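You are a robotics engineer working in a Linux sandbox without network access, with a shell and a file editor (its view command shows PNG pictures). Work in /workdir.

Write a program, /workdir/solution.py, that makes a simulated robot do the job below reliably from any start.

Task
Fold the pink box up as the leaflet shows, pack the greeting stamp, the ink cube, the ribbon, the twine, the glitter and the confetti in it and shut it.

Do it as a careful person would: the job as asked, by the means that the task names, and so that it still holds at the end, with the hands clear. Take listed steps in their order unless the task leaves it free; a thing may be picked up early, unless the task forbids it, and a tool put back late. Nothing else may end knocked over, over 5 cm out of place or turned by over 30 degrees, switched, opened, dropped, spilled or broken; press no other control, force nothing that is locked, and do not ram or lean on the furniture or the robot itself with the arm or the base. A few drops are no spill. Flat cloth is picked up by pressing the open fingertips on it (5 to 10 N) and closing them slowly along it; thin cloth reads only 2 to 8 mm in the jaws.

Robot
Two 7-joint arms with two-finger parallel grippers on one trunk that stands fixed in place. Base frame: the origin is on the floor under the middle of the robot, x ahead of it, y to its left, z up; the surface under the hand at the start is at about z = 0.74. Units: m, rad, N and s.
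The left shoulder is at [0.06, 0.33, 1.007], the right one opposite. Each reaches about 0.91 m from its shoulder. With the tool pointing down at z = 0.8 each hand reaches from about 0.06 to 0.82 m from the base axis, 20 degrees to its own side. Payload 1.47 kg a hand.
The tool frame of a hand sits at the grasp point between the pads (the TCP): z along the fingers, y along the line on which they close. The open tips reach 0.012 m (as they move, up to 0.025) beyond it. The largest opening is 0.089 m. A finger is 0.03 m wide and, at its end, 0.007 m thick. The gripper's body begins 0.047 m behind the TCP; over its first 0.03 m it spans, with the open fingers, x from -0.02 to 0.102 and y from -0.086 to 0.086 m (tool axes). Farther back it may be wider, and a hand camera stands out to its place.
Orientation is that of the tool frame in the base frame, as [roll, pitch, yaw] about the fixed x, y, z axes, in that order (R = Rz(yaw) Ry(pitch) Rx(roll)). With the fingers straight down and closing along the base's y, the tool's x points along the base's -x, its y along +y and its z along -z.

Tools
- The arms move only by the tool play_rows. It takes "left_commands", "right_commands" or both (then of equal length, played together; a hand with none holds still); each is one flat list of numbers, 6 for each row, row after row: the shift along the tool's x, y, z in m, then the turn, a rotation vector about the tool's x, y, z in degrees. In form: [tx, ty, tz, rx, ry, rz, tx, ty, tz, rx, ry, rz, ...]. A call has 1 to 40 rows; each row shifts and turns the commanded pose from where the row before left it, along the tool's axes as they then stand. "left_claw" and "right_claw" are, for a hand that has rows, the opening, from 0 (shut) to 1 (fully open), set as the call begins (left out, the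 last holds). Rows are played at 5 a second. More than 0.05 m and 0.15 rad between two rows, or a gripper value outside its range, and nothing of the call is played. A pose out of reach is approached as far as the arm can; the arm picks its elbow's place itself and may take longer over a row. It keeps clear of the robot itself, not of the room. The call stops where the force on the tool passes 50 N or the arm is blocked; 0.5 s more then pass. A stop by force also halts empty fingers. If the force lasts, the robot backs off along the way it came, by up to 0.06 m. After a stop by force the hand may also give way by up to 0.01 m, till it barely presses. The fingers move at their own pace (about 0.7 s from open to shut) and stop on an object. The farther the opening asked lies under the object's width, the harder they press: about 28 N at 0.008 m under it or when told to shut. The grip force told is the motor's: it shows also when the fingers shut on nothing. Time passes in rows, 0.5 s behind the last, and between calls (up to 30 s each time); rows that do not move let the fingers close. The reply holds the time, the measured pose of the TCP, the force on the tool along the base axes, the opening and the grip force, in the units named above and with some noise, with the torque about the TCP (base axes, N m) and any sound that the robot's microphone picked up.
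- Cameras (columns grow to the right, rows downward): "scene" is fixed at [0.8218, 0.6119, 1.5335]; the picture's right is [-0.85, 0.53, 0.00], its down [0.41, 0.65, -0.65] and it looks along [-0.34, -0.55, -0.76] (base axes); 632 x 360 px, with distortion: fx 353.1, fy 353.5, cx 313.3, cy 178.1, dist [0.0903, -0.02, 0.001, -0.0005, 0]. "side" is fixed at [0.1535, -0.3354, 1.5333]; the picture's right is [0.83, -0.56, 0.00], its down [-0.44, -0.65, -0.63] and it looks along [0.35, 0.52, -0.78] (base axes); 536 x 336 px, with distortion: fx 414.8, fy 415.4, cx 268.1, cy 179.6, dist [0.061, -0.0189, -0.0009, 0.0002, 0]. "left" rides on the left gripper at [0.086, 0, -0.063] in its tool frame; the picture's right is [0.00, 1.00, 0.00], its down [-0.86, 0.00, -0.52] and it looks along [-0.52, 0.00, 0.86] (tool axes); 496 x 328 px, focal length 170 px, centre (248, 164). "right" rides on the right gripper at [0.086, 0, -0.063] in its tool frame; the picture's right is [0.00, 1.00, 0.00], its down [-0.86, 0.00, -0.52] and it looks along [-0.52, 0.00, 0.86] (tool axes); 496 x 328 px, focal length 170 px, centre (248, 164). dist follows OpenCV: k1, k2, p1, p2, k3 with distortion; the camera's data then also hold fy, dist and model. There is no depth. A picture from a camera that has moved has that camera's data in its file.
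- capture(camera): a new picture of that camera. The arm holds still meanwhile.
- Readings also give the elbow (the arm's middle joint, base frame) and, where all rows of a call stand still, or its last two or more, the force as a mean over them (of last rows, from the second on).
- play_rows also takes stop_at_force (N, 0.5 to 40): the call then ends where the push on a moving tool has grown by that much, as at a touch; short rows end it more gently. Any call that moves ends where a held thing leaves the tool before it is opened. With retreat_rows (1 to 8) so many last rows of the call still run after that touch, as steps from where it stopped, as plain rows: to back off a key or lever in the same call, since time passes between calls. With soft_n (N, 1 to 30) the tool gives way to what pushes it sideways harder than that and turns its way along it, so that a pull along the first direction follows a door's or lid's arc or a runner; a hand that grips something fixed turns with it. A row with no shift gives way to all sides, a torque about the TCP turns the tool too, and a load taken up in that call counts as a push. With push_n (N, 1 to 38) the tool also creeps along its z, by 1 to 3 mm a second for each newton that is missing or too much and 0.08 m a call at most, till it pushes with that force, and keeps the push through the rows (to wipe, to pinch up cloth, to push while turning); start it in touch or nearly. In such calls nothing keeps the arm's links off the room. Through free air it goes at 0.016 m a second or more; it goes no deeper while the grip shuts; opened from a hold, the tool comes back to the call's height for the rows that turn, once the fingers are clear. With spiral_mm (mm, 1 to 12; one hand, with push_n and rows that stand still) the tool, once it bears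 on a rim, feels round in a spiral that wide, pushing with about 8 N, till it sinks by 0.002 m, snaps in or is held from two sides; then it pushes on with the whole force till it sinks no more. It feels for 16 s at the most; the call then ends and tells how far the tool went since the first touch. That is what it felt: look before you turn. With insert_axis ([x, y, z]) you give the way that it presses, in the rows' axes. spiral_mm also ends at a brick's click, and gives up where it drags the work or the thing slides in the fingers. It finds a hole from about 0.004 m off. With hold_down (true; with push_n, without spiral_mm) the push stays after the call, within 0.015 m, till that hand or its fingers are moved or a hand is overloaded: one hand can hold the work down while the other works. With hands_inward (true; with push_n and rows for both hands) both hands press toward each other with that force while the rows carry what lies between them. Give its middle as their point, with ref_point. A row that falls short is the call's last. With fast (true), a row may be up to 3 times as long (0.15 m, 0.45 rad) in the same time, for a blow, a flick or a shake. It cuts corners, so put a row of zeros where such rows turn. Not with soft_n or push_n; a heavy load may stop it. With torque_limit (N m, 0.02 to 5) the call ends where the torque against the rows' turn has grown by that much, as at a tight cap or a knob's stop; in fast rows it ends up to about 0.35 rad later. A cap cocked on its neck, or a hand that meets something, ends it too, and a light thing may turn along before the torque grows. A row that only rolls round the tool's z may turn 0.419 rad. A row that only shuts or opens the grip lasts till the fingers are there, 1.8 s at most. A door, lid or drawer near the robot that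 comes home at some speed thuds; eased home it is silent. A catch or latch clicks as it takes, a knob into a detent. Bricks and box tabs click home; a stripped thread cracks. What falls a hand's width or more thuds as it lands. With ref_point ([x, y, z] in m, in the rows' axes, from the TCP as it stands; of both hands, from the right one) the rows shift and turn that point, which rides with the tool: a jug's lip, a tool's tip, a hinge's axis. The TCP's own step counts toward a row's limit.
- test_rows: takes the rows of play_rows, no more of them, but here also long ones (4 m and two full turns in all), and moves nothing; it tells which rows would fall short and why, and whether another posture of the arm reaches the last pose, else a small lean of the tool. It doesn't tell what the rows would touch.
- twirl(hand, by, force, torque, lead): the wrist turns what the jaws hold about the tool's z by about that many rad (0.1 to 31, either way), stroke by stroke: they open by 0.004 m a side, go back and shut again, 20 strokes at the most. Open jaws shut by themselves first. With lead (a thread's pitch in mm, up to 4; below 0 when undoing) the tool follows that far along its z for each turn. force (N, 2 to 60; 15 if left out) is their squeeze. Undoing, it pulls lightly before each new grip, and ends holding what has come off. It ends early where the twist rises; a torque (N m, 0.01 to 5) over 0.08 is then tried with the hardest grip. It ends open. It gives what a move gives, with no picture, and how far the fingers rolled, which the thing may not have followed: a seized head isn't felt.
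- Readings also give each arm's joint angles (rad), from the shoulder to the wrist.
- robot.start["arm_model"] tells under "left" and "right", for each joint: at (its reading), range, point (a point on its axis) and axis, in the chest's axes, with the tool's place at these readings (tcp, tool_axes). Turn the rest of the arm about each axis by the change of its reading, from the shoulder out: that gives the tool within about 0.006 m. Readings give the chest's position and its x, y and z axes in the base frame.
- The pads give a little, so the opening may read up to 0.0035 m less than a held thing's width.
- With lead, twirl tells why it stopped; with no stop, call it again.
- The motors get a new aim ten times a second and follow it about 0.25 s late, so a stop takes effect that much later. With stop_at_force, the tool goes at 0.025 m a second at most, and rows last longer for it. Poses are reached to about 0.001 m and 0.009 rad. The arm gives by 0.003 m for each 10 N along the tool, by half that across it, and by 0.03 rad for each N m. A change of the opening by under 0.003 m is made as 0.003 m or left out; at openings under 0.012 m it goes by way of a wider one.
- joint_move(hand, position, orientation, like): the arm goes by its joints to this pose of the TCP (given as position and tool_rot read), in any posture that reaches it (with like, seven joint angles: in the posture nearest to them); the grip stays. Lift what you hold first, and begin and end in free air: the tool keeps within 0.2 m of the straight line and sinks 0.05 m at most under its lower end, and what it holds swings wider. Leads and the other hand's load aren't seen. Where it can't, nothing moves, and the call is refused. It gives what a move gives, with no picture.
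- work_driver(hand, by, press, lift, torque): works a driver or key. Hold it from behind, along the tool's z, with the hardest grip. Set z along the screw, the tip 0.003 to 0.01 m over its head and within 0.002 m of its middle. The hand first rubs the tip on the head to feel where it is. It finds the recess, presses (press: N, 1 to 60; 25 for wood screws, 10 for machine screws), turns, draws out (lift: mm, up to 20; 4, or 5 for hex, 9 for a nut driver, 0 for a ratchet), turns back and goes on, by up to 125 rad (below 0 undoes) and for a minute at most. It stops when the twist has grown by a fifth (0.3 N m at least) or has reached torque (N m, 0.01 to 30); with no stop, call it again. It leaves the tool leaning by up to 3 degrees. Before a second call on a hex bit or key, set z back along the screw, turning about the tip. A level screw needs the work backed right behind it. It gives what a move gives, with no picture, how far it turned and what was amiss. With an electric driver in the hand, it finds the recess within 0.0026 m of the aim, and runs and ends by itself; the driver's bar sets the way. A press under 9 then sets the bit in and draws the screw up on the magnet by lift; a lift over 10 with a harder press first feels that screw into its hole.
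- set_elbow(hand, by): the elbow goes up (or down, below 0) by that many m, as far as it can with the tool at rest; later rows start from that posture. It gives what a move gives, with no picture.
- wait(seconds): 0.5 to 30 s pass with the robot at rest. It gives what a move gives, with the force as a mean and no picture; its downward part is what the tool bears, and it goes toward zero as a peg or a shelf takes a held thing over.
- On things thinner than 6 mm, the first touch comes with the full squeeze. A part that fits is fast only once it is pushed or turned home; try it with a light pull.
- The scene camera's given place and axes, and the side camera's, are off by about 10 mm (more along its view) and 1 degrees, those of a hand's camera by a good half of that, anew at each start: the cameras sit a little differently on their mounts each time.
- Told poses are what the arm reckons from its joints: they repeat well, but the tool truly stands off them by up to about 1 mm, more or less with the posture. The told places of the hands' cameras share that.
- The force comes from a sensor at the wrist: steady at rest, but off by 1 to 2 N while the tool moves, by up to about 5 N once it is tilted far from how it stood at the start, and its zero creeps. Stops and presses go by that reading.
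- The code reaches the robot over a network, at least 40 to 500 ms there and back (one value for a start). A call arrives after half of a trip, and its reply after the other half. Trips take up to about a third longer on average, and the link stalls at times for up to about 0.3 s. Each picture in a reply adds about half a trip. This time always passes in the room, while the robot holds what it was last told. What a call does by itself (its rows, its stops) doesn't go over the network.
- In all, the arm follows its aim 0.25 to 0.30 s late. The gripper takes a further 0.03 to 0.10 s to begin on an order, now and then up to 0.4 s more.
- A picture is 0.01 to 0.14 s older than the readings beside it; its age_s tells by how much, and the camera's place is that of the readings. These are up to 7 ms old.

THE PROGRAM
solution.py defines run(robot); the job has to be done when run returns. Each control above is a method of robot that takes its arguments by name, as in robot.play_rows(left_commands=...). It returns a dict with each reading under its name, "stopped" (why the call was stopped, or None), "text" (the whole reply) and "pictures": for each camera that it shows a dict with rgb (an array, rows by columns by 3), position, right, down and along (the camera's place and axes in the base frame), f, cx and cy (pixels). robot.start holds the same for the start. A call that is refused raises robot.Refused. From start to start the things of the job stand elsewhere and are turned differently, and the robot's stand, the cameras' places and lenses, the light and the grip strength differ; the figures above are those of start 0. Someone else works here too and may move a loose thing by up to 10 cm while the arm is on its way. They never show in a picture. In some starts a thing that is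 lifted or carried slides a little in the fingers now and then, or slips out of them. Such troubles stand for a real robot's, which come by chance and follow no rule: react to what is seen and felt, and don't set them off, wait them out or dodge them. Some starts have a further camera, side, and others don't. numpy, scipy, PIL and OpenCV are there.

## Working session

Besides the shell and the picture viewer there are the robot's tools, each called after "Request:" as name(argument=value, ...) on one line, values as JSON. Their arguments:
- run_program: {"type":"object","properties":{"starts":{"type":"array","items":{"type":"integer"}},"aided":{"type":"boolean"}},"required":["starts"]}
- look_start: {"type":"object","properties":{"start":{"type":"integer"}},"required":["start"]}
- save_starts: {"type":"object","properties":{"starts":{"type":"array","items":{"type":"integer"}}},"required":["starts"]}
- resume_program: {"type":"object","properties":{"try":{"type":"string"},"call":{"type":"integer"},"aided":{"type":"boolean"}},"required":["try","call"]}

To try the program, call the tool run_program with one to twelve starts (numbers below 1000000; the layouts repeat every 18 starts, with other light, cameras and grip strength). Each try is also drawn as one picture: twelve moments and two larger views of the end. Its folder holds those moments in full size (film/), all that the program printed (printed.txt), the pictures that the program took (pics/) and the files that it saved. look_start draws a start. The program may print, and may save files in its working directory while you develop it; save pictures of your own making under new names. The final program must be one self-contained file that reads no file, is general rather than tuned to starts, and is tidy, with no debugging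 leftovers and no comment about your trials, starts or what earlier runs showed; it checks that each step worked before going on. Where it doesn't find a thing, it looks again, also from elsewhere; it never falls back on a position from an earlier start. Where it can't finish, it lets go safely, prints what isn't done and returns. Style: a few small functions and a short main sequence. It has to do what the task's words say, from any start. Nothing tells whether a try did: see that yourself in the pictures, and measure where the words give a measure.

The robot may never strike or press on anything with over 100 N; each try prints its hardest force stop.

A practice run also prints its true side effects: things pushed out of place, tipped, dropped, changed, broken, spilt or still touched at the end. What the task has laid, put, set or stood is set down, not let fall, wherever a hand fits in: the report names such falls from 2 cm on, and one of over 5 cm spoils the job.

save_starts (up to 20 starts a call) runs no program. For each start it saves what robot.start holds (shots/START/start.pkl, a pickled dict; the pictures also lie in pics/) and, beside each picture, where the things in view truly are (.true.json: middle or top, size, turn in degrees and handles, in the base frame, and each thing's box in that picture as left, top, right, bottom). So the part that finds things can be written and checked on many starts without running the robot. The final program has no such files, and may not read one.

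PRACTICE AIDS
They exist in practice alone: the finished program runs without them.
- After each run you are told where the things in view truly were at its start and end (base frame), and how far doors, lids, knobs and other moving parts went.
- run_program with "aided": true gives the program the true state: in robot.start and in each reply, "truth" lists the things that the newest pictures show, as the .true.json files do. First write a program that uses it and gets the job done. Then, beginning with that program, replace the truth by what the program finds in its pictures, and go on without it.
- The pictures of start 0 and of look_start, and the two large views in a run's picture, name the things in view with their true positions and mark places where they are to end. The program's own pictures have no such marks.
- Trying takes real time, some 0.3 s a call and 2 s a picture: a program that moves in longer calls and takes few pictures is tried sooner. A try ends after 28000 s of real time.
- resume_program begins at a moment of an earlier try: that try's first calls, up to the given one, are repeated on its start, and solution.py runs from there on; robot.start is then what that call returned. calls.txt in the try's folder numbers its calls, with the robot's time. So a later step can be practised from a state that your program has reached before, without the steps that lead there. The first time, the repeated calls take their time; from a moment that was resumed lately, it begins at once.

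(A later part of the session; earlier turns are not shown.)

Request:
run_program(starts=[72,74,77,78,79,81,82,85,87,88], aided=true)

```text
start 72: the program ran to its end; ended at 1157 s after 528 calls; force stops 0; side effects: ribbon was let fall 4 cm into its place; picture: runs/055_start72/film.png
truly, at the start (base frame, m): pink box middle [0.427, 0.223, 0.741], turned -42.0 degrees; greeting stamp middle [0.494, -0.064, 0.757], turned -89.0 degrees; pink box inside top [0.428, 0.224, 0.743], turned -42.0 degrees; ink cube middle [0.491, -0.154, 0.757], turned -103.0 degrees; ribbon middle [0.671, -0.08, 0.757], turned -104.0 degrees; twine middle [0.663, -0.171, 0.757], turned -86.0 degrees; glitter middle [0.582, -0.069, 0.757], turned -88.0 degrees; confetti middle [0.574, -0.16, 0.757], turned -102.0 degrees; project board middle [0.58, -0.117, 0.744], turned -95.0 degrees; pink box front wall middle [0.367, 0.155, 0.741], turned to -0.0 degrees (shut 90.0, open 0.0); pink box wall top middle [0.349, 0.135, 0.741], turned to -0.0 degrees (shut 90.0, open 0.0); pink box back wall middle [0.486, 0.291, 0.741], turned to -0.0 degrees (shut 90.0, open 0.0); pink box left side middle [0.333, 0.306, 0.741], turned to 0.0 degrees (shut 90.0, open 0.0); pink box inner wall middle [0.331, 0.116, 0.741], turned to -0.0 degrees (shut 90.0, open 0.0); pink box right side middle [0.52, 0.14, 0.741], turned to 0.0 degrees (shut 90.0, open 0.0); pink box left front ear middle [0.272, 0.237, 0.741], turned to -0.0 degrees (shut 90.0, open 0.0)
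truly, at the end (base frame, m): pink box middle [0.402, 0.178, 0.741], turned -86.0 degrees; greeting stamp middle [0.381, 0.174, 0.752], turned 5.0 degrees; pink box inside top [0.404, 0.178, 0.743], turned -86.0 degrees; ink cube middle [0.425, 0.185, 0.752], turned 94.0 degrees; ribbon middle [0.393, 0.177, 0.771], turned -21.0 degrees; twine middle [0.432, 0.123, 0.752], turned -6.0 degrees; glitter middle [0.386, 0.114, 0.752], turned -24.0 degrees; confetti middle [0.424, 0.242, 0.752], turned -48.0 degrees; pink box wall top middle [0.339, 0.173, 0.789], turned to 82.9 degrees (shut 90.0, open 0.0); pink box lid flap middle [0.347, 0.174, 0.774], turned to 88.7 degrees (shut 90.0, open 0.0); pink box front wall middle [0.336, 0.173, 0.765], turned to 89.4 degrees (shut 90.0, open 0.0); pink box inner wall middle [0.343, 0.173, 0.766], turned to 96.1 degrees (shut 90.0, open 0.0); pink box lid middle [0.41, 0.178, 0.791], turned to 90.5 degrees (shut 90.0, open 0.0); pink box back wall middle [0.47, 0.183, 0.765], turned to 87.1 degrees (shut 90.0, open 0.0); pink box right front ear middle [0.345, 0.1, 0.766], turned to 89.6 degrees (shut 90.0, open 0.0); pink box left front ear middle [0.334, 0.245, 0.766], turned to 89.6 degrees (shut 90.0, open 0.0)
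truly, parts that move: pink box front wall turns from 90 (shut) to 0 (open) degrees: -0 at the start, -0 to 90.6 on the way, 89.4 at the end; pink box wall top turns from 90 (shut) to 0 (open) degrees: -0 at the start, -0 to 98.1 on the way, 82.9 at the end; pink box back wall turns from 90 (shut) to 0 (open) degrees: -0 at the start, -0.4 to 90.5 on the way, 87.1 at the end; pink box left side turns from 90 (shut) to 0 (open) degrees: 0 at the start, 0 to 139.9 on the way, 89.1 at the end; pink box inner wall turns from 90 (shut) to 0 (open) degrees: -0 at the start, -0 to 108.9 on the way, 96.1 at the end; pink box right side turns from 90 (shut) to 0 (open) degrees: 0 at the start, 0 to 139 on the way, 88.8 at the end; pink box left front ear turns from 90 (shut) to 0 (open) degrees: -0 at the start, -11.2 to 96.2 on the way, 89.6 at the end; pink box right front ear turns from 90 (shut) to 0 (open) degrees: -0 at the start, -9.4 to 101.4 on the way, 89.6 at the end
The ribbon slipped into the box and is left as it lies.
DONE

start 74: the program ran to its end; ended at 804 s after 426 calls; force stops 0; side effects: none; picture: runs/055_start74/film.png
truly, at the start (base frame, m): pink box middle [0.522, 0.199, 0.741], turned -72.0 degrees; greeting stamp middle [0.741, -0.166, 0.757], turned 83.0 degrees; pink box inside top [0.523, 0.199, 0.743], turned -72.0 degrees; ink cube middle [0.756, -0.077, 0.757], turned 69.0 degrees; ribbon middle [0.567, -0.125, 0.757], turned 68.0 degrees; twine middle [0.589, -0.036, 0.757], turned 86.0 degrees; glitter middle [0.654, -0.149, 0.757], turned 84.0 degrees; confetti middle [0.675, -0.059, 0.757], turned 70.0 degrees; pink box inner wall middle [0.385, 0.154, 0.741], turned to -0.0 degrees (shut 90.0,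 open 0.0); pink box wall top middle [0.41, 0.163, 0.741], turned to -0.0 degrees (shut 90.0, open 0.0); pink box front wall middle [0.436, 0.171, 0.741], turned to -0.0 degrees (shut 90.0, open 0.0); pink box right front ear middle [0.473, 0.051, 0.741], turned to -0.0 degrees (shut 90.0, open 0.0); pink box left front ear middle [0.395, 0.289, 0.741], turned to -0.0 degrees (shut 90.0, open 0.0); pink box right side middle [0.561, 0.08, 0.741], turned to 0.0 degrees (shut 90.0, open 0.0); pink box left side middle [0.483, 0.318, 0.741], turned to 0.0 degrees (shut 90.0, open 0.0); pink box back wall middle [0.608, 0.227, 0.741], turned to -0.0 degrees (shut 90.0, open 0.0)
truly, at the end (base frame, m): pink box middle [0.436, 0.179, 0.741], turned -90.0 degrees; greeting stamp middle [0.413, 0.175, 0.752], turned -179.0 degrees; pink box inside top [0.437, 0.179, 0.743], turned -90.0 degrees; ink cube middle [0.462, 0.184, 0.752], turned 1.0 degrees; ribbon middle [0.414, 0.238, 0.752], turned 143.0 degrees; twine middle [0.463, 0.121, 0.752], turned -165.0 degrees; glitter middle [0.415, 0.115, 0.752], turned 160.0 degrees; confetti middle [0.461, 0.241, 0.752], turned 131.0 degrees; pink box wall top middle [0.372, 0.178, 0.789], turned to 82.4 degrees (shut 90.0, open 0.0); pink box lid flap middle [0.381, 0.179, 0.774], turned to 88.7 degrees (shut 90.0, open 0.0); pink box front wall middle [0.369, 0.178, 0.765], turned to 89.4 degrees (shut 90.0, open 0.0); pink box inner wall middle [0.376, 0.178, 0.766], turned to 96.6 degrees (shut 90.0, open 0.0); pink box lid middle [0.443, 0.179, 0.791], turned to 90.5 degrees (shut 90.0, open 0.0); pink box right front ear middle [0.373, 0.106, 0.766], turned to 89.6 degrees (shut 90.0, open 0.0); pink box back wall middle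 [0.503, 0.179, 0.765], turned to 87.1 degrees (shut 90.0, open 0.0); pink box left front ear middle [0.372, 0.251, 0.765], turned to 89.6 degrees (shut 90.0, open 0.0)
truly, parts that move: pink box inner wall turns from 90 (shut) to 0 (open) degrees: -0 at the start, -0 to 108.6 on the way, 96.6 at the end; pink box wall top turns from 90 (shut) to 0 (open) degrees: -0 at the start, -0 to 98.1 on the way, 82.4 at the end; pink box front wall turns from 90 (shut) to 0 (open) degrees: -0 at the start, -0 to 90.5 on the way, 89.4 at the end; pink box right front ear turns from 90 (shut) to 0 (open) degrees: -0 at the start, -9.3 to 99.6 on the way, 89.6 at the end; pink box left front ear turns from 90 (shut) to 0 (open) degrees: -0 at the start, -9.5 to 96.9 on the way, 89.6 at the end; pink box right side turns from 90 (shut) to 0 (open) degrees: 0 at the start, 0 to 139 on the way, 88.8 at the end; pink box left side turns from 90 (shut) to 0 (open) degrees: 0 at the start, 0 to 139 on the way, 89.2 at the end; pink box back wall turns from 90 (shut) to 0 (open) degrees: -0 at the start, -0.4 to 90.5 on the way, 87.1 at the end
DONE

start 77: the program ran to its end; ended at 882 s after 456 calls; force stops 0; side effects: swap stamp was dropped, not set down; greeting stamp was let fall 5 cm into its place; picture: runs/055_start77/film.png
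truly, at the start (base frame, m): pink box middle [0.544, 0.278, 0.741], turned -25.0 degrees; greeting stamp middle [0.493, -0.037, 0.757], turned -56.0 degrees; pink box inside top [0.545, 0.28, 0.743], turned -25.0 degrees; ink cube middle [0.539, -0.114, 0.757], turned -70.0 degrees; ribbon middle [0.65, 0.046, 0.757], turned -71.0 degrees; twine middle [0.693, -0.035, 0.757], turned -53.0 degrees; glitter middle [0.569, 0.007, 0.757], turned -55.0 degrees; confetti middle [0.612, -0.075, 0.757], turned -69.0 degrees; pink box left front ear middle [0.392, 0.248, 0.741], turned to -0.0 degrees (shut 90.0, open 0.0); pink box wall top middle [0.494, 0.172, 0.741], turned to -0.0 degrees (shut 90.0, open 0.0); pink box inner wall middle [0.483, 0.149, 0.741], turned to -0.0 degrees (shut 90.0, open 0.0); pink box front wall middle [0.505, 0.197, 0.741], turned to -0.0 degrees (shut 90.0, open 0.0); pink box left side middle [0.431, 0.332, 0.741], turned to 0.0 degrees (shut 90.0, open 0.0); pink box right front ear middle [0.617, 0.141, 0.741], turned to -0.0 degrees (shut 90.0, open 0.0); pink box left back ear middle [0.47, 0.413, 0.741], turned to 0.0 degrees (shut 90.0, open 0.0); pink box back wall middle [0.583, 0.36, 0.741], turned to -0.0 degrees (shut 90.0, open 0.0)
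truly, at the end (base frame, m): pink box middle [0.393, 0.205, 0.741], turned -83.0 degrees; greeting stamp middle [0.371, 0.199, 0.752], turned 8.0 degrees; pink box inside top [0.395, 0.205, 0.743], turned -83.0 degrees; ink cube middle [0.418, 0.214, 0.752], turned 8.0 degrees; ribbon middle [0.365, 0.263, 0.752], turned 24.0 degrees; twine middle [0.426, 0.151, 0.752], turned 88.0 degrees; glitter middle [0.412, 0.271, 0.752], turned 73.0 degrees; confetti middle [0.382, 0.14, 0.752], turned -1.0 degrees; pink box wall top middle [0.33, 0.197, 0.789], turned to 82.6 degrees (shut 90.0, open 0.0); pink box lid flap middle [0.338, 0.198, 0.772], turned to 87.7 degrees (shut 90.0, open 0.0); pink box front wall middle [0.327, 0.197, 0.765], turned to 89.4 degrees (shut 90.0, open 0.0); pink box inner wall middle [0.334, 0.198, 0.766], turned to 96.4 degrees (shut 90.0, open 0.0); pink box lid middle [0.4, 0.206, 0.79], turned to 91.7 degrees (shut 90.0, open 0.0); pink box right front ear middle [0.339, 0.125, 0.766], turned to 89.6 degrees (shut 90.0, open 0.0); pink box back wall middle [0.46, 0.213, 0.765], turned to 87.2 degrees (shut 90.0, open 0.0); pink box left front ear middle [0.321, 0.269, 0.766], turned to 89.6 degrees (shut 90.0, open 0.0)
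truly, parts that move: pink box left front ear turns from 90 (shut) to 0 (open) degrees: -0 at the start, -8.8 to 98.9 on the way, 89.6 at the end; pink box wall top turns from 90 (shut) to 0 (open) degrees: -0 at the start, -0 to 97.7 on the way, 82.6 at the end; pink box inner wall turns from 90 (shut) to 0 (open) degrees: -0 at the start, -0 to 108.9 on the way, 96.4 at the end; pink box front wall turns from 90 (shut) to 0 (open) degrees: -0 at the start, -0 to 90.5 on the way, 89.4 at the end; pink box left side turns from 90 (shut) to 0 (open) degrees: 0 at the start, 0 to 138.7 on the way, 88.8 at the end; pink box right front ear turns from 90 (shut) to 0 (open) degrees: -0 at the start, -7 to 100.6 on the way, 89.6 at the end; pink box left back ear turns from 90 (shut) to 0 (open) degrees: 0 at the start, -8.8 to 172 on the way, 89.4 at the end; pink box back wall turns from 90 (shut) to 0 (open) degrees: -0 at the start, -0.4 to 90.5 on the way, 87.2 at the end
DONE

start 78: the program ran to its end; ended at 1049 s after 481 calls; force stops 0; side effects: swap stamp was dropped, not set down; greeting stamp was let fall 6 cm into its place; picture: runs/055_start78/film.png
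truly, at the start (base frame, m): pink box middle [0.6, 0.201, 0.741], turned -50.0 degrees; greeting stamp middle [0.483, -0.137, 0.757], turned -57.0 degrees; pink box inside top [0.601, 0.202, 0.743], turned -50.0 degrees; ink cube middle [0.528, -0.215, 0.757], turned -71.0 degrees; ribbon middle [0.642, -0.057, 0.757], turned -72.0 degrees; twine middle [0.683, -0.139, 0.757], turned -54.0 degrees; glitter middle [0.56, -0.095, 0.757], turned -56.0 degrees; confetti middle [0.602, -0.177, 0.757], turned -70.0 degrees; project board middle [0.584, -0.137, 0.744], turned -63.0 degrees; pink box inner wall middle [0.489, 0.109, 0.741], turned to -0.0 degrees (shut 90.0, open 0.0); pink box wall top middle [0.51, 0.126, 0.741], turned to -0.0 degrees (shut 90.0, open 0.0); pink box front wall middle [0.53, 0.143, 0.741], turned to -0.0 degrees (shut 90.0, open 0.0); pink box left front ear middle [0.449, 0.238, 0.741], turned to -0.0 degrees (shut 90.0, open 0.0); pink box left side middle [0.52, 0.297, 0.741], turned to 0.0 degrees (shut 90.0, open 0.0); pink box right front ear middle [0.608, 0.045, 0.741], turned to -0.0 degrees (shut 90.0, open 0.0); pink box right side middle [0.68, 0.104, 0.741], turned to 0.0 degrees (shut 90.0, open 0.0)
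truly, at the end (base frame, m): pink box middle [0.441, 0.182, 0.741], turned -90.0 degrees; greeting stamp middle [0.441, 0.069, 0.754], turned -1.0 degrees; pink box inside top [0.443, 0.182, 0.743], turned -90.0 degrees; ink cube middle [0.467, 0.186, 0.752], turned 90.0 degrees; ribbon middle [0.415, 0.029, 0.749], turned -12.0 degrees; twine middle [0.683, -0.139, 0.757], turned -54.0 degrees; glitter middle [0.56, -0.095, 0.757], turned -56.0 degrees; confetti middle [0.602, -0.177, 0.757], turned -70.0 degrees; pink box right side middle [0.441, 0.08, 0.765], turned to 88.8 degrees (shut 90.0, open 0.0); pink box right front ear middle [0.378, 0.109, 0.766], turned to 89.6 degrees (shut 90.0, open 0.0); pink box right back ear middle [0.505, 0.107, 0.765], turned to 88.9 degrees (shut 90.0, open 0.0); pink box wall top middle [0.377, 0.182, 0.789], turned to 82.4 degrees (shut 90.0, open 0.0); pink box inner wall middle [0.381, 0.182, 0.766], turned to 96.7 degrees (shut 90.0, open 0.0); pink box front wall middle [0.374, 0.182, 0.765], turned to 89.4 degrees (shut 90.0, open 0.0); pink box right lid wing middle [0.588, 0.088, 0.821], turned to 95.5 degrees (shut 90.0, open 0.0); pink box left lid wing middle [0.587, 0.279, 0.821], turned to 94.2 degrees (shut 90.0, open 0.0)
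truly, parts that move: pink box inner wall turns from 90 (shut) to 0 (open) degrees: -0 at the start, -0 to 101.2 on the way, 96.7 at the end; pink box wall top turns from 90 (shut) to 0 (open) degrees: -0 at the start, -0 to 98.1 on the way, 82.4 at the end; pink box front wall turns from 90 (shut) to 0 (open) degrees: -0 at the start, -0 to 90.5 on the way, 89.4 at the end; pink box left front ear turns from 90 (shut) to 0 (open) degrees: -0 at the start, -10 to 101.8 on the way, 89.6 at the end; pink box left side turns from 90 (shut) to 0 (open) degrees: 0 at the start, 0 to 139.3 on the way, 88.8 at the end; pink box right front ear turns from 90 (shut) to 0 (open) degrees: -0 at the start, -7.3 to 97.8 on the way, 89.6 at the end; pink box right side turns from 90 (shut) to 0 (open) degrees: 0 at the start, 0 to 138 on the way, 88.8 at the end; pink box left back ear turns from 90 (shut) to 0 (open) degrees: 0 at the start, -10 to 172 on the way, 87.5 at the end
The greeting stamp slipped into the box and is left as it lies.
FAILED 10 pack the supplies the ribbon could not be packed call 478

start 79: the program ran to its end; ended at 681 s after 386 calls; force stops 0; side effects: none; picture: runs/055_start79/film.png
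truly, at the start (base frame, m): pink box middle [0.485, 0.143, 0.741], turned -83.0 degrees; greeting stamp middle [0.683, -0.261, 0.757], turned 129.0 degrees; pink box inside top [0.487, 0.143, 0.743], turned -83.0 degrees; ink cube middle [0.629, -0.188, 0.757], turned 115.0 degrees; ribbon middle [0.533, -0.358, 0.757], turned 114.0 degrees; twine middle [0.483, -0.281, 0.757], turned 132.0 degrees; glitter middle [0.611, -0.311, 0.757], turned 130.0 degrees; confetti middle [0.56, -0.234, 0.757], turned 116.0 degrees; pink box right front ear middle [0.41, 0.007, 0.741], turned to -0.0 degrees (shut 90.0, open 0.0); pink box wall top middle [0.369, 0.128, 0.741], turned to -0.0 degrees (shut 90.0, open 0.0); pink box front wall middle [0.396, 0.131, 0.741], turned to -0.0 degrees (shut 90.0, open 0.0); pink box inner wall middle [0.343, 0.124, 0.741], turned to -0.0 degrees (shut 90.0, open 0.0); pink box right side middle [0.502, 0.019, 0.741], turned to 0.0 degrees (shut 90.0, open 0.0); pink box right back ear middle [0.591, 0.03, 0.741], turned to 0.0 degrees (shut 90.0, open 0.0); pink box left front ear middle [0.377, 0.255, 0.741], turned to -0.0 degrees (shut 90.0, open 0.0); pink box back wall middle [0.575, 0.154, 0.741], turned to -0.0 degrees (shut 90.0, open 0.0)
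truly, at the end (base frame, m): pink box middle [0.403, 0.183, 0.741], turned -87.0 degrees; greeting stamp middle [0.382, 0.178, 0.752], turned -176.0 degrees; pink box inside top [0.404, 0.183, 0.743], turned -87.0 degrees; ink cube middle [0.429, 0.189, 0.752], turned -176.0 degrees; ribbon middle [0.377, 0.241, 0.752], turned -70.0 degrees; twine middle [0.43, 0.127, 0.752], turned -134.0 degrees; glitter middle [0.425, 0.247, 0.752], turned -136.0 degrees; confetti middle [0.384, 0.119, 0.752], turned -166.0 degrees; pink box wall top middle [0.339, 0.179, 0.789], turned to 82.6 degrees (shut 90.0, open 0.0); pink box lid flap middle [0.347, 0.18, 0.773], turned to 88.1 degrees (shut 90.0, open 0.0); pink box front wall middle [0.336, 0.179, 0.765], turned to 89.4 degrees (shut 90.0, open 0.0); pink box inner wall middle [0.343, 0.179, 0.766], turned to 96.4 degrees (shut 90.0, open 0.0); pink box lid middle [0.41, 0.183, 0.79], turned to 91.2 degrees (shut 90.0, open 0.0); pink box back wall middle [0.47, 0.187, 0.765], turned to 87.2 degrees (shut 90.0, open 0.0); pink box left front ear middle [0.335, 0.252, 0.766], turned to 89.6 degrees (shut 90.0, open 0.0); pink box right front ear middle [0.343, 0.106, 0.766], turned to 89.6 degrees (shut 90.0, open 0.0)
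truly, parts that move: pink box right front ear turns from 90 (shut) to 0 (open) degrees: -0 at the start, -8.5 to 95.9 on the way, 89.6 at the end; pink box wall top turns from 90 (shut) to 0 (open) degrees: -0 at the start, -0 to 98.5 on the way, 82.6 at the end; pink box front wall turns from 90 (shut) to 0 (open) degrees: -0 at the start, -0 to 90.5 on the way, 89.4 at the end; pink box inner wall turns from 90 (shut) to 0 (open) degrees: -0 at the start, -0 to 109.1 on the way, 96.4 at the end; pink box right side turns from 90 (shut) to 0 (open) degrees: 0 at the start, 0 to 138.6 on the way, 88.8 at the end; pink box right back ear turns from 90 (shut) to 0 (open) degrees: 0 at the start, -8.5 to 172 on the way, 89.4 at the end; pink box left front ear turns from 90 (shut) to 0 (open) degrees: -0 at the start, -9.6 to 99.9 on the way, 89.6 at the end; pink box back wall turns from 90 (shut) to 0 (open) degrees: -0 at the start, -0.4 to 90.5 on the way, 87.2 at the end
DONE

start 81: the program ran to its end; ended at 715 s after 362 calls; force stops 0; side effects: swap ribbon is still touched; swap box right side is still touched; picture: runs/055_start81/film.png
truly, at the start (base frame, m): pink box middle [0.427, 0.138, 0.741], turned -10.0 degrees; greeting stamp middle [0.599, -0.182, 0.757], turned 109.0 degrees; pink box inside top [0.427, 0.14, 0.743], turned -10.0 degrees; ink cube middle [0.574, -0.095, 0.757], turned 95.0 degrees; ribbon middle [0.426, -0.223, 0.757], turned 94.0 degrees; twine middle [0.405, -0.133, 0.757], turned 113.0 degrees; glitter middle [0.514, -0.205, 0.757], turned 110.0 degrees; confetti middle [0.493, -0.115, 0.757], turned 97.0 degrees; project board middle [0.501, -0.158, 0.744], turned 103.0 degrees; pink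 box front wall middle [0.411, 0.049, 0.741], turned to -0.0 degrees (shut 90.0, open 0.0); pink box left side middle [0.303, 0.16, 0.741], turned to 0.0 degrees (shut 90.0, open 0.0); pink box left front ear middle [0.287, 0.069, 0.741], turned to -0.0 degrees (shut 90.0, open 0.0); pink box wall top middle [0.406, 0.022, 0.741], turned to -0.0 degrees (shut 90.0, open 0.0); pink box inner wall middle [0.402, -0.004, 0.741], turned to -0.0 degrees (shut 90.0, open 0.0); pink box back wall middle [0.442, 0.227, 0.741], turned to -0.0 degrees (shut 90.0, open 0.0); pink box left back ear middle [0.319, 0.248, 0.741], turned to 0.0 degrees (shut 90.0, open 0.0)
truly, at the end (base frame, m): pink box middle [0.344, 0.462, 0.795], turned -79.0 degrees; greeting stamp middle [0.323, 0.454, 0.806], turned -79.0 degrees; pink box inside top [0.345, 0.462, 0.796], turned -79.0 degrees; ink cube middle [0.368, 0.471, 0.806], turned -168.0 degrees; ribbon middle [0.344, 0.333, 0.806], turned 169.0 degrees; twine middle [0.405, -0.133, 0.757], turned 113.0 degrees; glitter middle [0.514, -0.205, 0.757], turned 110.0 degrees; confetti middle [0.493, -0.115, 0.757], turned 97.0 degrees; pink box right side middle [0.364, 0.363, 0.821], turned to 89.0 degrees (shut 90.0, open 0.0); pink box right front ear middle [0.296, 0.379, 0.821], turned to 89.6 degrees (shut 90.0, open 0.0); pink box right back ear middle [0.421, 0.401, 0.821], turned to 87.9 degrees (shut 90.0, open 0.0); pink box right lid wing middle [0.508, 0.4, 0.875], turned to 95.2 degrees (shut 90.0, open 0.0); pink box inner wall middle [0.285, 0.451, 0.82], turned to 96.7 degrees (shut 90.0, open 0.0); pink box front wall middle [0.278, 0.45, 0.819], turned to 89.4 degrees (shut 90.0, open 0.0); pink box wall top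 middle [0.281, 0.451, 0.842], turned to 82.3 degrees (shut 90.0, open 0.0); pink box lid middle [0.496, 0.494, 0.857], turned to -0.6 degrees (shut 90.0, open 0.0)
truly, parts that move: pink box front wall turns from 90 (shut) to 0 (open) degrees: -0 at the start, -0 to 90.5 on the way, 89.4 at the end; pink box left side turns from 90 (shut) to 0 (open) degrees: 0 at the start, 0 to 140.4 on the way, 88.8 at the end; pink box left front ear turns from 90 (shut) to 0 (open) degrees: -0 at the start, -12.3 to 101 on the way, 89.6 at the end; pink box wall top turns from 90 (shut) to 0 (open) degrees: -0 at the start, -0 to 98.2 on the way, 82.3 at the end; pink box inner wall turns from 90 (shut) to 0 (open) degrees: -0 at the start, -0 to 108.8 on the way, 96.7 at the end; pink box back wall turns from 90 (shut) to 0 (open) degrees: -0 at the start, -0.4 to 84.4 on the way, 35.2 at the end; pink box left back ear turns from 90 (shut) to 0 (open) degrees: 0 at the start, -12.3 to 172 on the way, 89 at the end; pink box lid turns from 90 (shut) to 0 (open) degrees: -0 at the start, -0.6 to 0.3 on the way, -0.6 at the end
FAILED 10 pack the supplies the right hand did not get where it should call 359

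start 82: the program ran to its end; ended at 868 s after 371 calls; force stops 0; side effects: none; picture: runs/055_start82/film.png
truly, at the start (base frame, m): pink box middle [0.386, 0.184, 0.741], turned -96.0 degrees; greeting stamp middle [0.562, -0.251, 0.757], turned 16.0 degrees; pink box inside top [0.387, 0.183, 0.743], turned -96.0 degrees; ink cube middle [0.65, -0.231, 0.757], turned 2.0 degrees; ribbon middle [0.532, -0.075, 0.757], turned 1.0 degrees; twine middle [0.623, -0.06, 0.757], turned 19.0 degrees; glitter middle [0.544, -0.165, 0.757], turned 17.0 degrees; confetti middle [0.635, -0.149, 0.757], turned 3.0 degrees; pink box lid middle [0.56, 0.164, 0.741], turned to -0.0 degrees (shut 90.0, open 0.0); pink box back wall middle [0.475, 0.174, 0.741], turned to -0.0 degrees (shut 90.0, open 0.0); pink box left lid wing middle [0.575, 0.277, 0.741], turned to 0.0 degrees (shut 90.0, open 0.0); pink box lid flap middle [0.64, 0.155, 0.741], turned to 0.0 degrees (shut 90.0, open 0.0); pink box left back ear middle [0.489, 0.298, 0.741], turned to 0.0 degrees (shut 90.0, open 0.0); pink box right lid wing middle [0.55, 0.05, 0.741], turned to 0.0 degrees (shut 90.0, open 0.0); pink box right back ear middle [0.461, 0.049, 0.741], turned to 0.0 degrees (shut 90.0, open 0.0); pink box left side middle [0.4, 0.308, 0.741], turned to 0.0 degrees (shut 90.0, open 0.0)
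truly, at the end (base frame, m): pink box middle [0.404, 0.179, 0.741], turned -86.0 degrees; greeting stamp middle [0.385, 0.044, 0.754], turned -177.0 degrees; pink box inside top [0.406, 0.18, 0.743], turned -86.0 degrees; ink cube middle [0.65, -0.231, 0.757], turned 2.0 degrees; ribbon middle [0.532, -0.075, 0.757], turned 1.0 degrees; twine middle [0.623, -0.06, 0.757], turned 19.0 degrees; glitter middle [0.544, -0.165, 0.757], turned 17.0 degrees; confetti middle [0.635, -0.149, 0.757], turned 3.0 degrees; pink box right side middle [0.411, 0.078, 0.765], turned to 88.8 degrees (shut 90.0, open 0.0); pink box right front ear middle [0.346, 0.103, 0.766], turned to 89.6 degrees (shut 90.0, open 0.0); pink box right back ear middle [0.473, 0.108, 0.765], turned to 89.0 degrees (shut 90.0, open 0.0); pink box wall top middle [0.341, 0.175, 0.789], turned to 82.0 degrees (shut 90.0, open 0.0); pink box inner wall middle [0.345, 0.175, 0.766], turned to 97.1 degrees (shut 90.0, open 0.0); pink box front wall middle [0.338, 0.175, 0.765], turned to 89.4 degrees (shut 90.0, open 0.0); pink box right lid wing middle [0.558, 0.095, 0.82], turned to 96.8 degrees (shut 90.0, open 0.0); pink box left lid wing middle [0.545, 0.284, 0.82], turned to 95.9 degrees (shut 90.0, open 0.0)
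truly, parts that move: pink box lid turns from 90 (shut) to 0 (open) degrees: -0 at the start, -1 to 0.2 on the way, -1 at the end; pink box back wall turns from 90 (shut) to 0 (open) degrees: -0 at the start, -0.3 to 86 on the way, 36 at the end; pink box left lid wing turns from 90 (shut) to 0 (open) degrees: 0 at the start, 0 to 166.1 on the way, 95.9 at the end; pink box lid flap turns from 90 (shut) to 0 (open) degrees: 0 at the start, 0 to 110.8 on the way, 63 at the end; pink box left back ear turns from 90 (shut) to 0 (open) degrees: 0 at the start, -10.4 to 172 on the way, 88.3 at the end; pink box right lid wing turns from 90 (shut) to 0 (open) degrees: 0 at the start, 0 to 167.7 on the way, 96.8 at the end; pink box right back ear turns from 90 (shut) to 0 (open) degrees: 0 at the start, -7.1 to 172 on the way, 89 at the end; pink box left side turns from 90 (shut) to 0 (open) degrees: 0 at the start, 0 to 139.5 on the way, 89.1 at the end
FAILED 10 pack the supplies the greeting stamp could not be packed call 368

start 85: the program ran to its end; ended at 938 s after 450 calls; force stops 0; side effects: none; picture: runs/055_start85/film.png
truly, at the start (base frame, m): pink box middle [0.572, 0.28, 0.741], turned 41.0 degrees; greeting stamp middle [0.664, -0.236, 0.757], turned 69.0 degrees; pink box inside top [0.571, 0.282, 0.743], turned 41.0 degrees; ink cube middle [0.701, -0.154, 0.757], turned 55.0 degrees; ribbon middle [0.506, -0.154, 0.757], turned 54.0 degrees; twine middle [0.548, -0.072, 0.757], turned 72.0 degrees; glitter middle [0.585, -0.198, 0.757], turned 70.0 degrees; confetti middle [0.627, -0.116, 0.757], turned 56.0 degrees; pink box left side middle [0.478, 0.198, 0.741], turned to 0.0 degrees (shut 90.0, open 0.0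); pink box left back ear middle [0.419, 0.266, 0.741], turned to 0.0 degrees (shut 90.0, open 0.0); pink box left front ear middle [0.538, 0.129, 0.741], turned to -0.0 degrees (shut 90.0, open 0.0); pink box left lid wing middle [0.369, 0.34, 0.741], turned to 0.0 degrees (shut 90.0, open 0.0); pink box back wall middle [0.513, 0.349, 0.741], turned to -0.0 degrees (shut 90.0, open 0.0); pink box front wall middle [0.631, 0.212, 0.741], turned to -0.0 degrees (shut 90.0, open 0.0); pink box wall top middle [0.649, 0.192, 0.741], turned to -0.0 degrees (shut 90.0, open 0.0); pink box lid middle [0.457, 0.413, 0.741], turned to -0.0 degrees (shut 90.0, open 0.0)
truly, at the end (base frame, m): pink box middle [0.4, 0.184, 0.741], turned -86.0 degrees; greeting stamp middle [0.378, 0.18, 0.752], turned -176.0 degrees; ink cube middle [0.428, 0.191, 0.752], turned 94.0 degrees; ribbon middle [0.372, 0.242, 0.752], turned 134.0 degrees; twine middle [0.431, 0.131, 0.752], turned -75.0 degrees; glitter middle [0.424, 0.249, 0.752], turned 149.0 degrees; confetti middle [0.382, 0.119, 0.752], turned -159.0 degrees; pink box wall top middle [0.337, 0.179, 0.789], turned to 82.5 degrees (shut 90.0, open 0.0); pink box lid flap middle [0.345, 0.18, 0.776], turned to 89.2 degrees (shut 90.0, open 0.0); pink box front wall middle [0.334, 0.179, 0.765], turned to 89.4 degrees (shut 90.0, open 0.0); pink box inner wall middle [0.341, 0.18, 0.766], turned to 96.6 degrees (shut 90.0, open 0.0); pink box lid middle [0.408, 0.185, 0.792], turned to 89.8 degrees (shut 90.0, open 0.0); pink box right front ear middle [0.342, 0.107, 0.766], turned to 89.6 degrees (shut 90.0, open 0.0); pink box left front ear middle [0.332, 0.252, 0.765], turned to 89.6 degrees (shut 90.0, open 0.0); pink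 box back wall middle [0.468, 0.189, 0.765], turned to 87.1 degrees (shut 90.0, open 0.0); pink box left back ear middle [0.458, 0.264, 0.765], turned to 89.3 degrees (shut 90.0, open 0.0)
truly, parts that move: pink box left side turns from 90 (shut) to 0 (open) degrees: 0 at the start, 0 to 139.5 on the way, 89.2 at the end; pink box left back ear turns from 90 (shut) to 0 (open) degrees: 0 at the start, -10.5 to 172 on the way, 89.3 at the end; pink box left front ear turns from 90 (shut) to 0 (open) degrees: -0 at the start, -10.5 to 102.3 on the way, 89.6 at the end; pink box left lid wing turns from 90 (shut) to 0 (open) degrees: 0 at the start, 0 to 166 on the way, 95.7 at the end; pink box back wall turns from 90 (shut) to 0 (open) degrees: -0 at the start, -0.4 to 90.5 on the way, 87.1 at the end; pink box front wall turns from 90 (shut) to 0 (open) degrees: -0 at the start, -0 to 90.6 on the way, 89.4 at the end; pink box wall top turns from 90 (shut) to 0 (open) degrees: -0 at the start, -0 to 97.9 on the way, 82.5 at the end; pink box lid turns from 90 (shut) to 0 (open) degrees: -0 at the start, -0.7 to 89.8 on the way, 89.8 at the end
DONE

start 87: the program ran to its end; ended at 843 s after 431 calls; force stops 0; side effects: none; picture: runs/055_start87/film.png
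truly, at the start (base frame, m): pink box middle [0.464, 0.157, 0.741], turned -107.0 degrees; greeting stamp middle [0.562, -0.281, 0.757], turned 82.0 degrees; pink box inside top [0.466, 0.156, 0.743], turned -107.0 degrees; ink cube middle [0.579, -0.192, 0.757], turned 68.0 degrees; ribbon middle [0.389, -0.237, 0.757], turned 67.0 degrees; twine middle [0.412, -0.147, 0.757], turned 85.0 degrees; glitter middle [0.476, -0.262, 0.757], turned 83.0 degrees; confetti middle [0.498, -0.173, 0.757], turned 69.0 degrees; pink box right side middle [0.428, 0.037, 0.741], turned to 0.0 degrees (shut 90.0, open 0.0); pink box right front ear middle [0.34, 0.063, 0.741], turned to -0.0 degrees (shut 90.0, open 0.0); project board middle [0.486, -0.215, 0.744], turned 76.0 degrees; pink box front wall middle [0.378, 0.183, 0.741], turned to -0.0 degrees (shut 90.0, open 0.0); pink box right back ear middle [0.514, 0.011, 0.741], turned to 0.0 degrees (shut 90.0, open 0.0); pink box wall top middle [0.352, 0.19, 0.741], turned to -0.0 degrees (shut 90.0, open 0.0); pink box inner wall middle [0.327, 0.198, 0.741], turned to -0.0 degrees (shut 90.0, open 0.0); pink box back wall middle [0.551, 0.131, 0.741], turned to -0.0 degrees (shut 90.0, open 0.0)
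truly, at the end (base frame, m): pink box middle [0.438, 0.212, 0.741], turned -98.0 degrees; greeting stamp middle [0.417, 0.212, 0.752], turned -8.0 degrees; pink box inside top [0.44, 0.212, 0.743], turned -98.0 degrees; ink cube middle [0.465, 0.211, 0.752], turned 172.0 degrees; ribbon middle [0.426, 0.275, 0.752], turned 130.0 degrees; twine middle [0.457, 0.153, 0.752], turned 137.0 degrees; glitter middle [0.476, 0.271, 0.752], turned 129.0 degrees; confetti middle [0.409, 0.154, 0.752], turned 136.0 degrees; pink box lid flap middle [0.642, 0.183, 0.855], turned to 62.9 degrees (shut 90.0, open 0.0); pink box wall top middle [0.376, 0.222, 0.789], turned to 81.8 degrees (shut 90.0, open 0.0); pink box front wall middle [0.372, 0.222, 0.765], turned to 89.4 degrees (shut 90.0, open 0.0); pink box inner wall middle [0.379, 0.221, 0.766], turned to 97.2 degrees (shut 90.0, open 0.0); pink box right front ear middle [0.365, 0.15, 0.765], turned to 89.6 degrees (shut 90.0, open 0.0); pink box left front ear middle [0.386, 0.294, 0.766], turned to 89.6 degrees (shut 90.0, open 0.0); pink box lid middle [0.594, 0.19, 0.802], turned to -1.0 degrees (shut 90.0, open 0.0); pink box right lid wing middle [0.573, 0.097, 0.818], turned to 96.0 degrees (shut 90.0, open 0.0)
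truly, parts that move: pink box right side turns from 90 (shut) to 0 (open) degrees: 0 at the start, 0 to 138 on the way, 89.2 at the end; pink box right front ear turns from 90 (shut) to 0 (open) degrees: -0 at the start, -7.3 to 98.4 on the way, 89.6 at the end; pink box front wall turns from 90 (shut) to 0 (open) degrees: -0 at the start, -0 to 90.6 on the way, 89.4 at the end; pink box right back ear turns from 90 (shut) to 0 (open) degrees: 0 at the start, -7.2 to 172 on the way, 88 at the end; pink box wall top turns from 90 (shut) to 0 (open) degrees: -0 at the start, -0 to 98.2 on the way, 81.8 at the end; pink box inner wall turns from 90 (shut) to 0 (open) degrees: -0 at the start, -0 to 108.5 on the way, 97.2 at the end; pink box back wall turns from 90 (shut) to 0 (open) degrees: -0 at the start, -0.4 to 84.8 on the way, 34.5 at the end; pink box left front ear turns from 90 (shut) to 0 (open) degrees: -0 at the start, -10 to 99.7 on the way, 89.6 at the end
FAILED 11 shut the lid the right hand did not get where it should call 428

start 88: the program ran to its end; ended at 957 s after 451 calls; force stops 0; side effects: none; picture: runs/055_start88/film.png
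truly, at the start (base frame, m): pink box middle [0.478, 0.109, 0.741], turned 98.0 degrees; greeting stamp middle [0.424, -0.105, 0.757], turned -169.0 degrees; pink box inside top [0.476, 0.108, 0.743], turned 98.0 degrees; ink cube middle [0.335, -0.118, 0.757], turned 177.0 degrees; ribbon middle [0.44, -0.282, 0.757], turned 176.0 degrees; twine middle [0.348, -0.291, 0.757], turned -165.0 degrees; glitter middle [0.435, -0.192, 0.757], turned -168.0 degrees; confetti middle [0.343, -0.201, 0.757], turned 179.0 degrees; pink box back wall middle [0.389, 0.095, 0.741], turned to -0.0 degrees (shut 90.0, open 0.0); pink box right side middle [0.46, 0.232, 0.741], turned to 0.0 degrees (shut 90.0, open 0.0); pink box front wall middle [0.567, 0.122, 0.741], turned to -0.0 degrees (shut 90.0, open 0.0); pink box right back ear middle [0.371, 0.219, 0.741], turned to 0.0 degrees (shut 90.0, open 0.0); pink box left side middle [0.496, -0.015, 0.741], turned to 0.0 degrees (shut 90.0, open 0.0); pink box lid middle [0.305, 0.083, 0.741], turned to 0.0 degrees (shut 90.0, open 0.0); pink box wall top middle [0.594, 0.126, 0.741], turned to -0.0 degrees (shut 90.0, open 0.0); pink box left back ear middle [0.408, -0.028, 0.741], turned to 0.0 degrees (shut 90.0, open 0.0)
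truly, at the end (base frame, m): pink box middle [0.404, 0.184, 0.741], turned -86.0 degrees; greeting stamp middle [0.382, 0.179, 0.752], turned 5.0 degrees; pink box inside top [0.406, 0.185, 0.743], turned -86.0 degrees; ink cube middle [0.43, 0.191, 0.752], turned -85.0 degrees; ribbon middle [0.376, 0.242, 0.752], turned -89.0 degrees; twine middle [0.433, 0.13, 0.752], turned -86.0 degrees; glitter middle [0.388, 0.119, 0.752], turned -88.0 degrees; confetti middle [0.426, 0.25, 0.752], turned -117.0 degrees; pink box wall top middle [0.341, 0.18, 0.789], turned to 83.2 degrees (shut 90.0, open 0.0); pink box lid flap middle [0.349, 0.18, 0.775], turned to 88.8 degrees (shut 90.0, open 0.0); pink box front wall middle [0.337, 0.179, 0.765], turned to 89.4 degrees (shut 90.0, open 0.0); pink box inner wall middle [0.344, 0.18, 0.766], turned to 95.9 degrees (shut 90.0, open 0.0); pink box lid middle [0.411, 0.185, 0.791], turned to 90.4 degrees (shut 90.0, open 0.0); pink box back wall middle [0.472, 0.19, 0.765], turned to 87.1 degrees (shut 90.0, open 0.0); pink box left front ear middle [0.335, 0.252, 0.766], turned to 89.6 degrees (shut 90.0, open 0.0); pink box right front ear middle [0.346, 0.107, 0.766], turned to 89.6 degrees (shut 90.0, open 0.0)
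truly, parts that move: pink box back wall turns from 90 (shut) to 0 (open) degrees: -0 at the start, -0.4 to 90.5 on the way, 87.1 at the end; pink box right side turns from 90 (shut) to 0 (open) degrees: 0 at the start, 0 to 138.1 on the way, 88.8 at the end; pink box front wall turns from 90 (shut) to 0 (open) degrees: -0 at the start, -0 to 90.6 on the way, 89.4 at the end; pink box right back ear turns from 90 (shut) to 0 (open) degrees: 0 at the start, -7.5 to 172 on the way, 89.3 at the end; pink box left side turns from 90 (shut) to 0 (open) degrees: 0 at the start, 0 to 138.9 on the way, 89 at the end; pink box lid turns from 90 (shut) to 0 (open) degrees: 0 at the start, -0.6 to 90.4 on the way, 90.4 at the end; pink box wall top turns from 90 (shut) to 0 (open) degrees: -0 at the start, -0 to 97.7 on the way, 83.2 at the end; pink box left back ear turns from 90 (shut) to 0 (open) degrees: 0 at the start, -9.2 to 172 on the way, 89.3 at the end
DONE
```

```bash
cd /workdir; ls; wc -l src/*.py
```

```text
build.py
d1.py
dev.py
e1.py
e2.py
ed.py
f1.py
f2.py
f3.py
f4.py
f5.py
f6.py
lg.sh
lib0.py
lib1.py
lib2.py
log.txt
m.py
mk.sh
mm.py
mock.py
off.py
ov.py
pics
runs
shots
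shots.pkl
show.py
sm.py
solution.py
src
src_050
start0
state_0.pkl
state_1.pkl
state_10.pkl
state_2.pkl
state_3.pkl
state_4.pkl
state_5.pkl
state_6.pkl
state_7.pkl
state_8.pkl
state_9.pkl
t1.py
t10.py
t11.py
t12.py
t13.py
t14.py
t15.py
t16.py
t17.py
t18.py
t19.py
t2.py
t20.py
t21.py
t22.py
t23.py
t24.py
t3.py
t4.py
t5.py
t6.py
t7.py
t8.py
t9.py
tab.py
tab2.py
top.py
v
vis.py
x_drop.py
x_mock.py
x_slip.py
x_t.py
x_truth.py
   76 src/a_geom.py
   63 src/b_model.py
  194 src/c_sight.py
  222 src/d_rig.py
  165 src/e_place.py
  293 src/f_fold.py
  299 src/g_pack.py
   59 src/h_shut.py
   36 src/i_main.py
 1407 total
```

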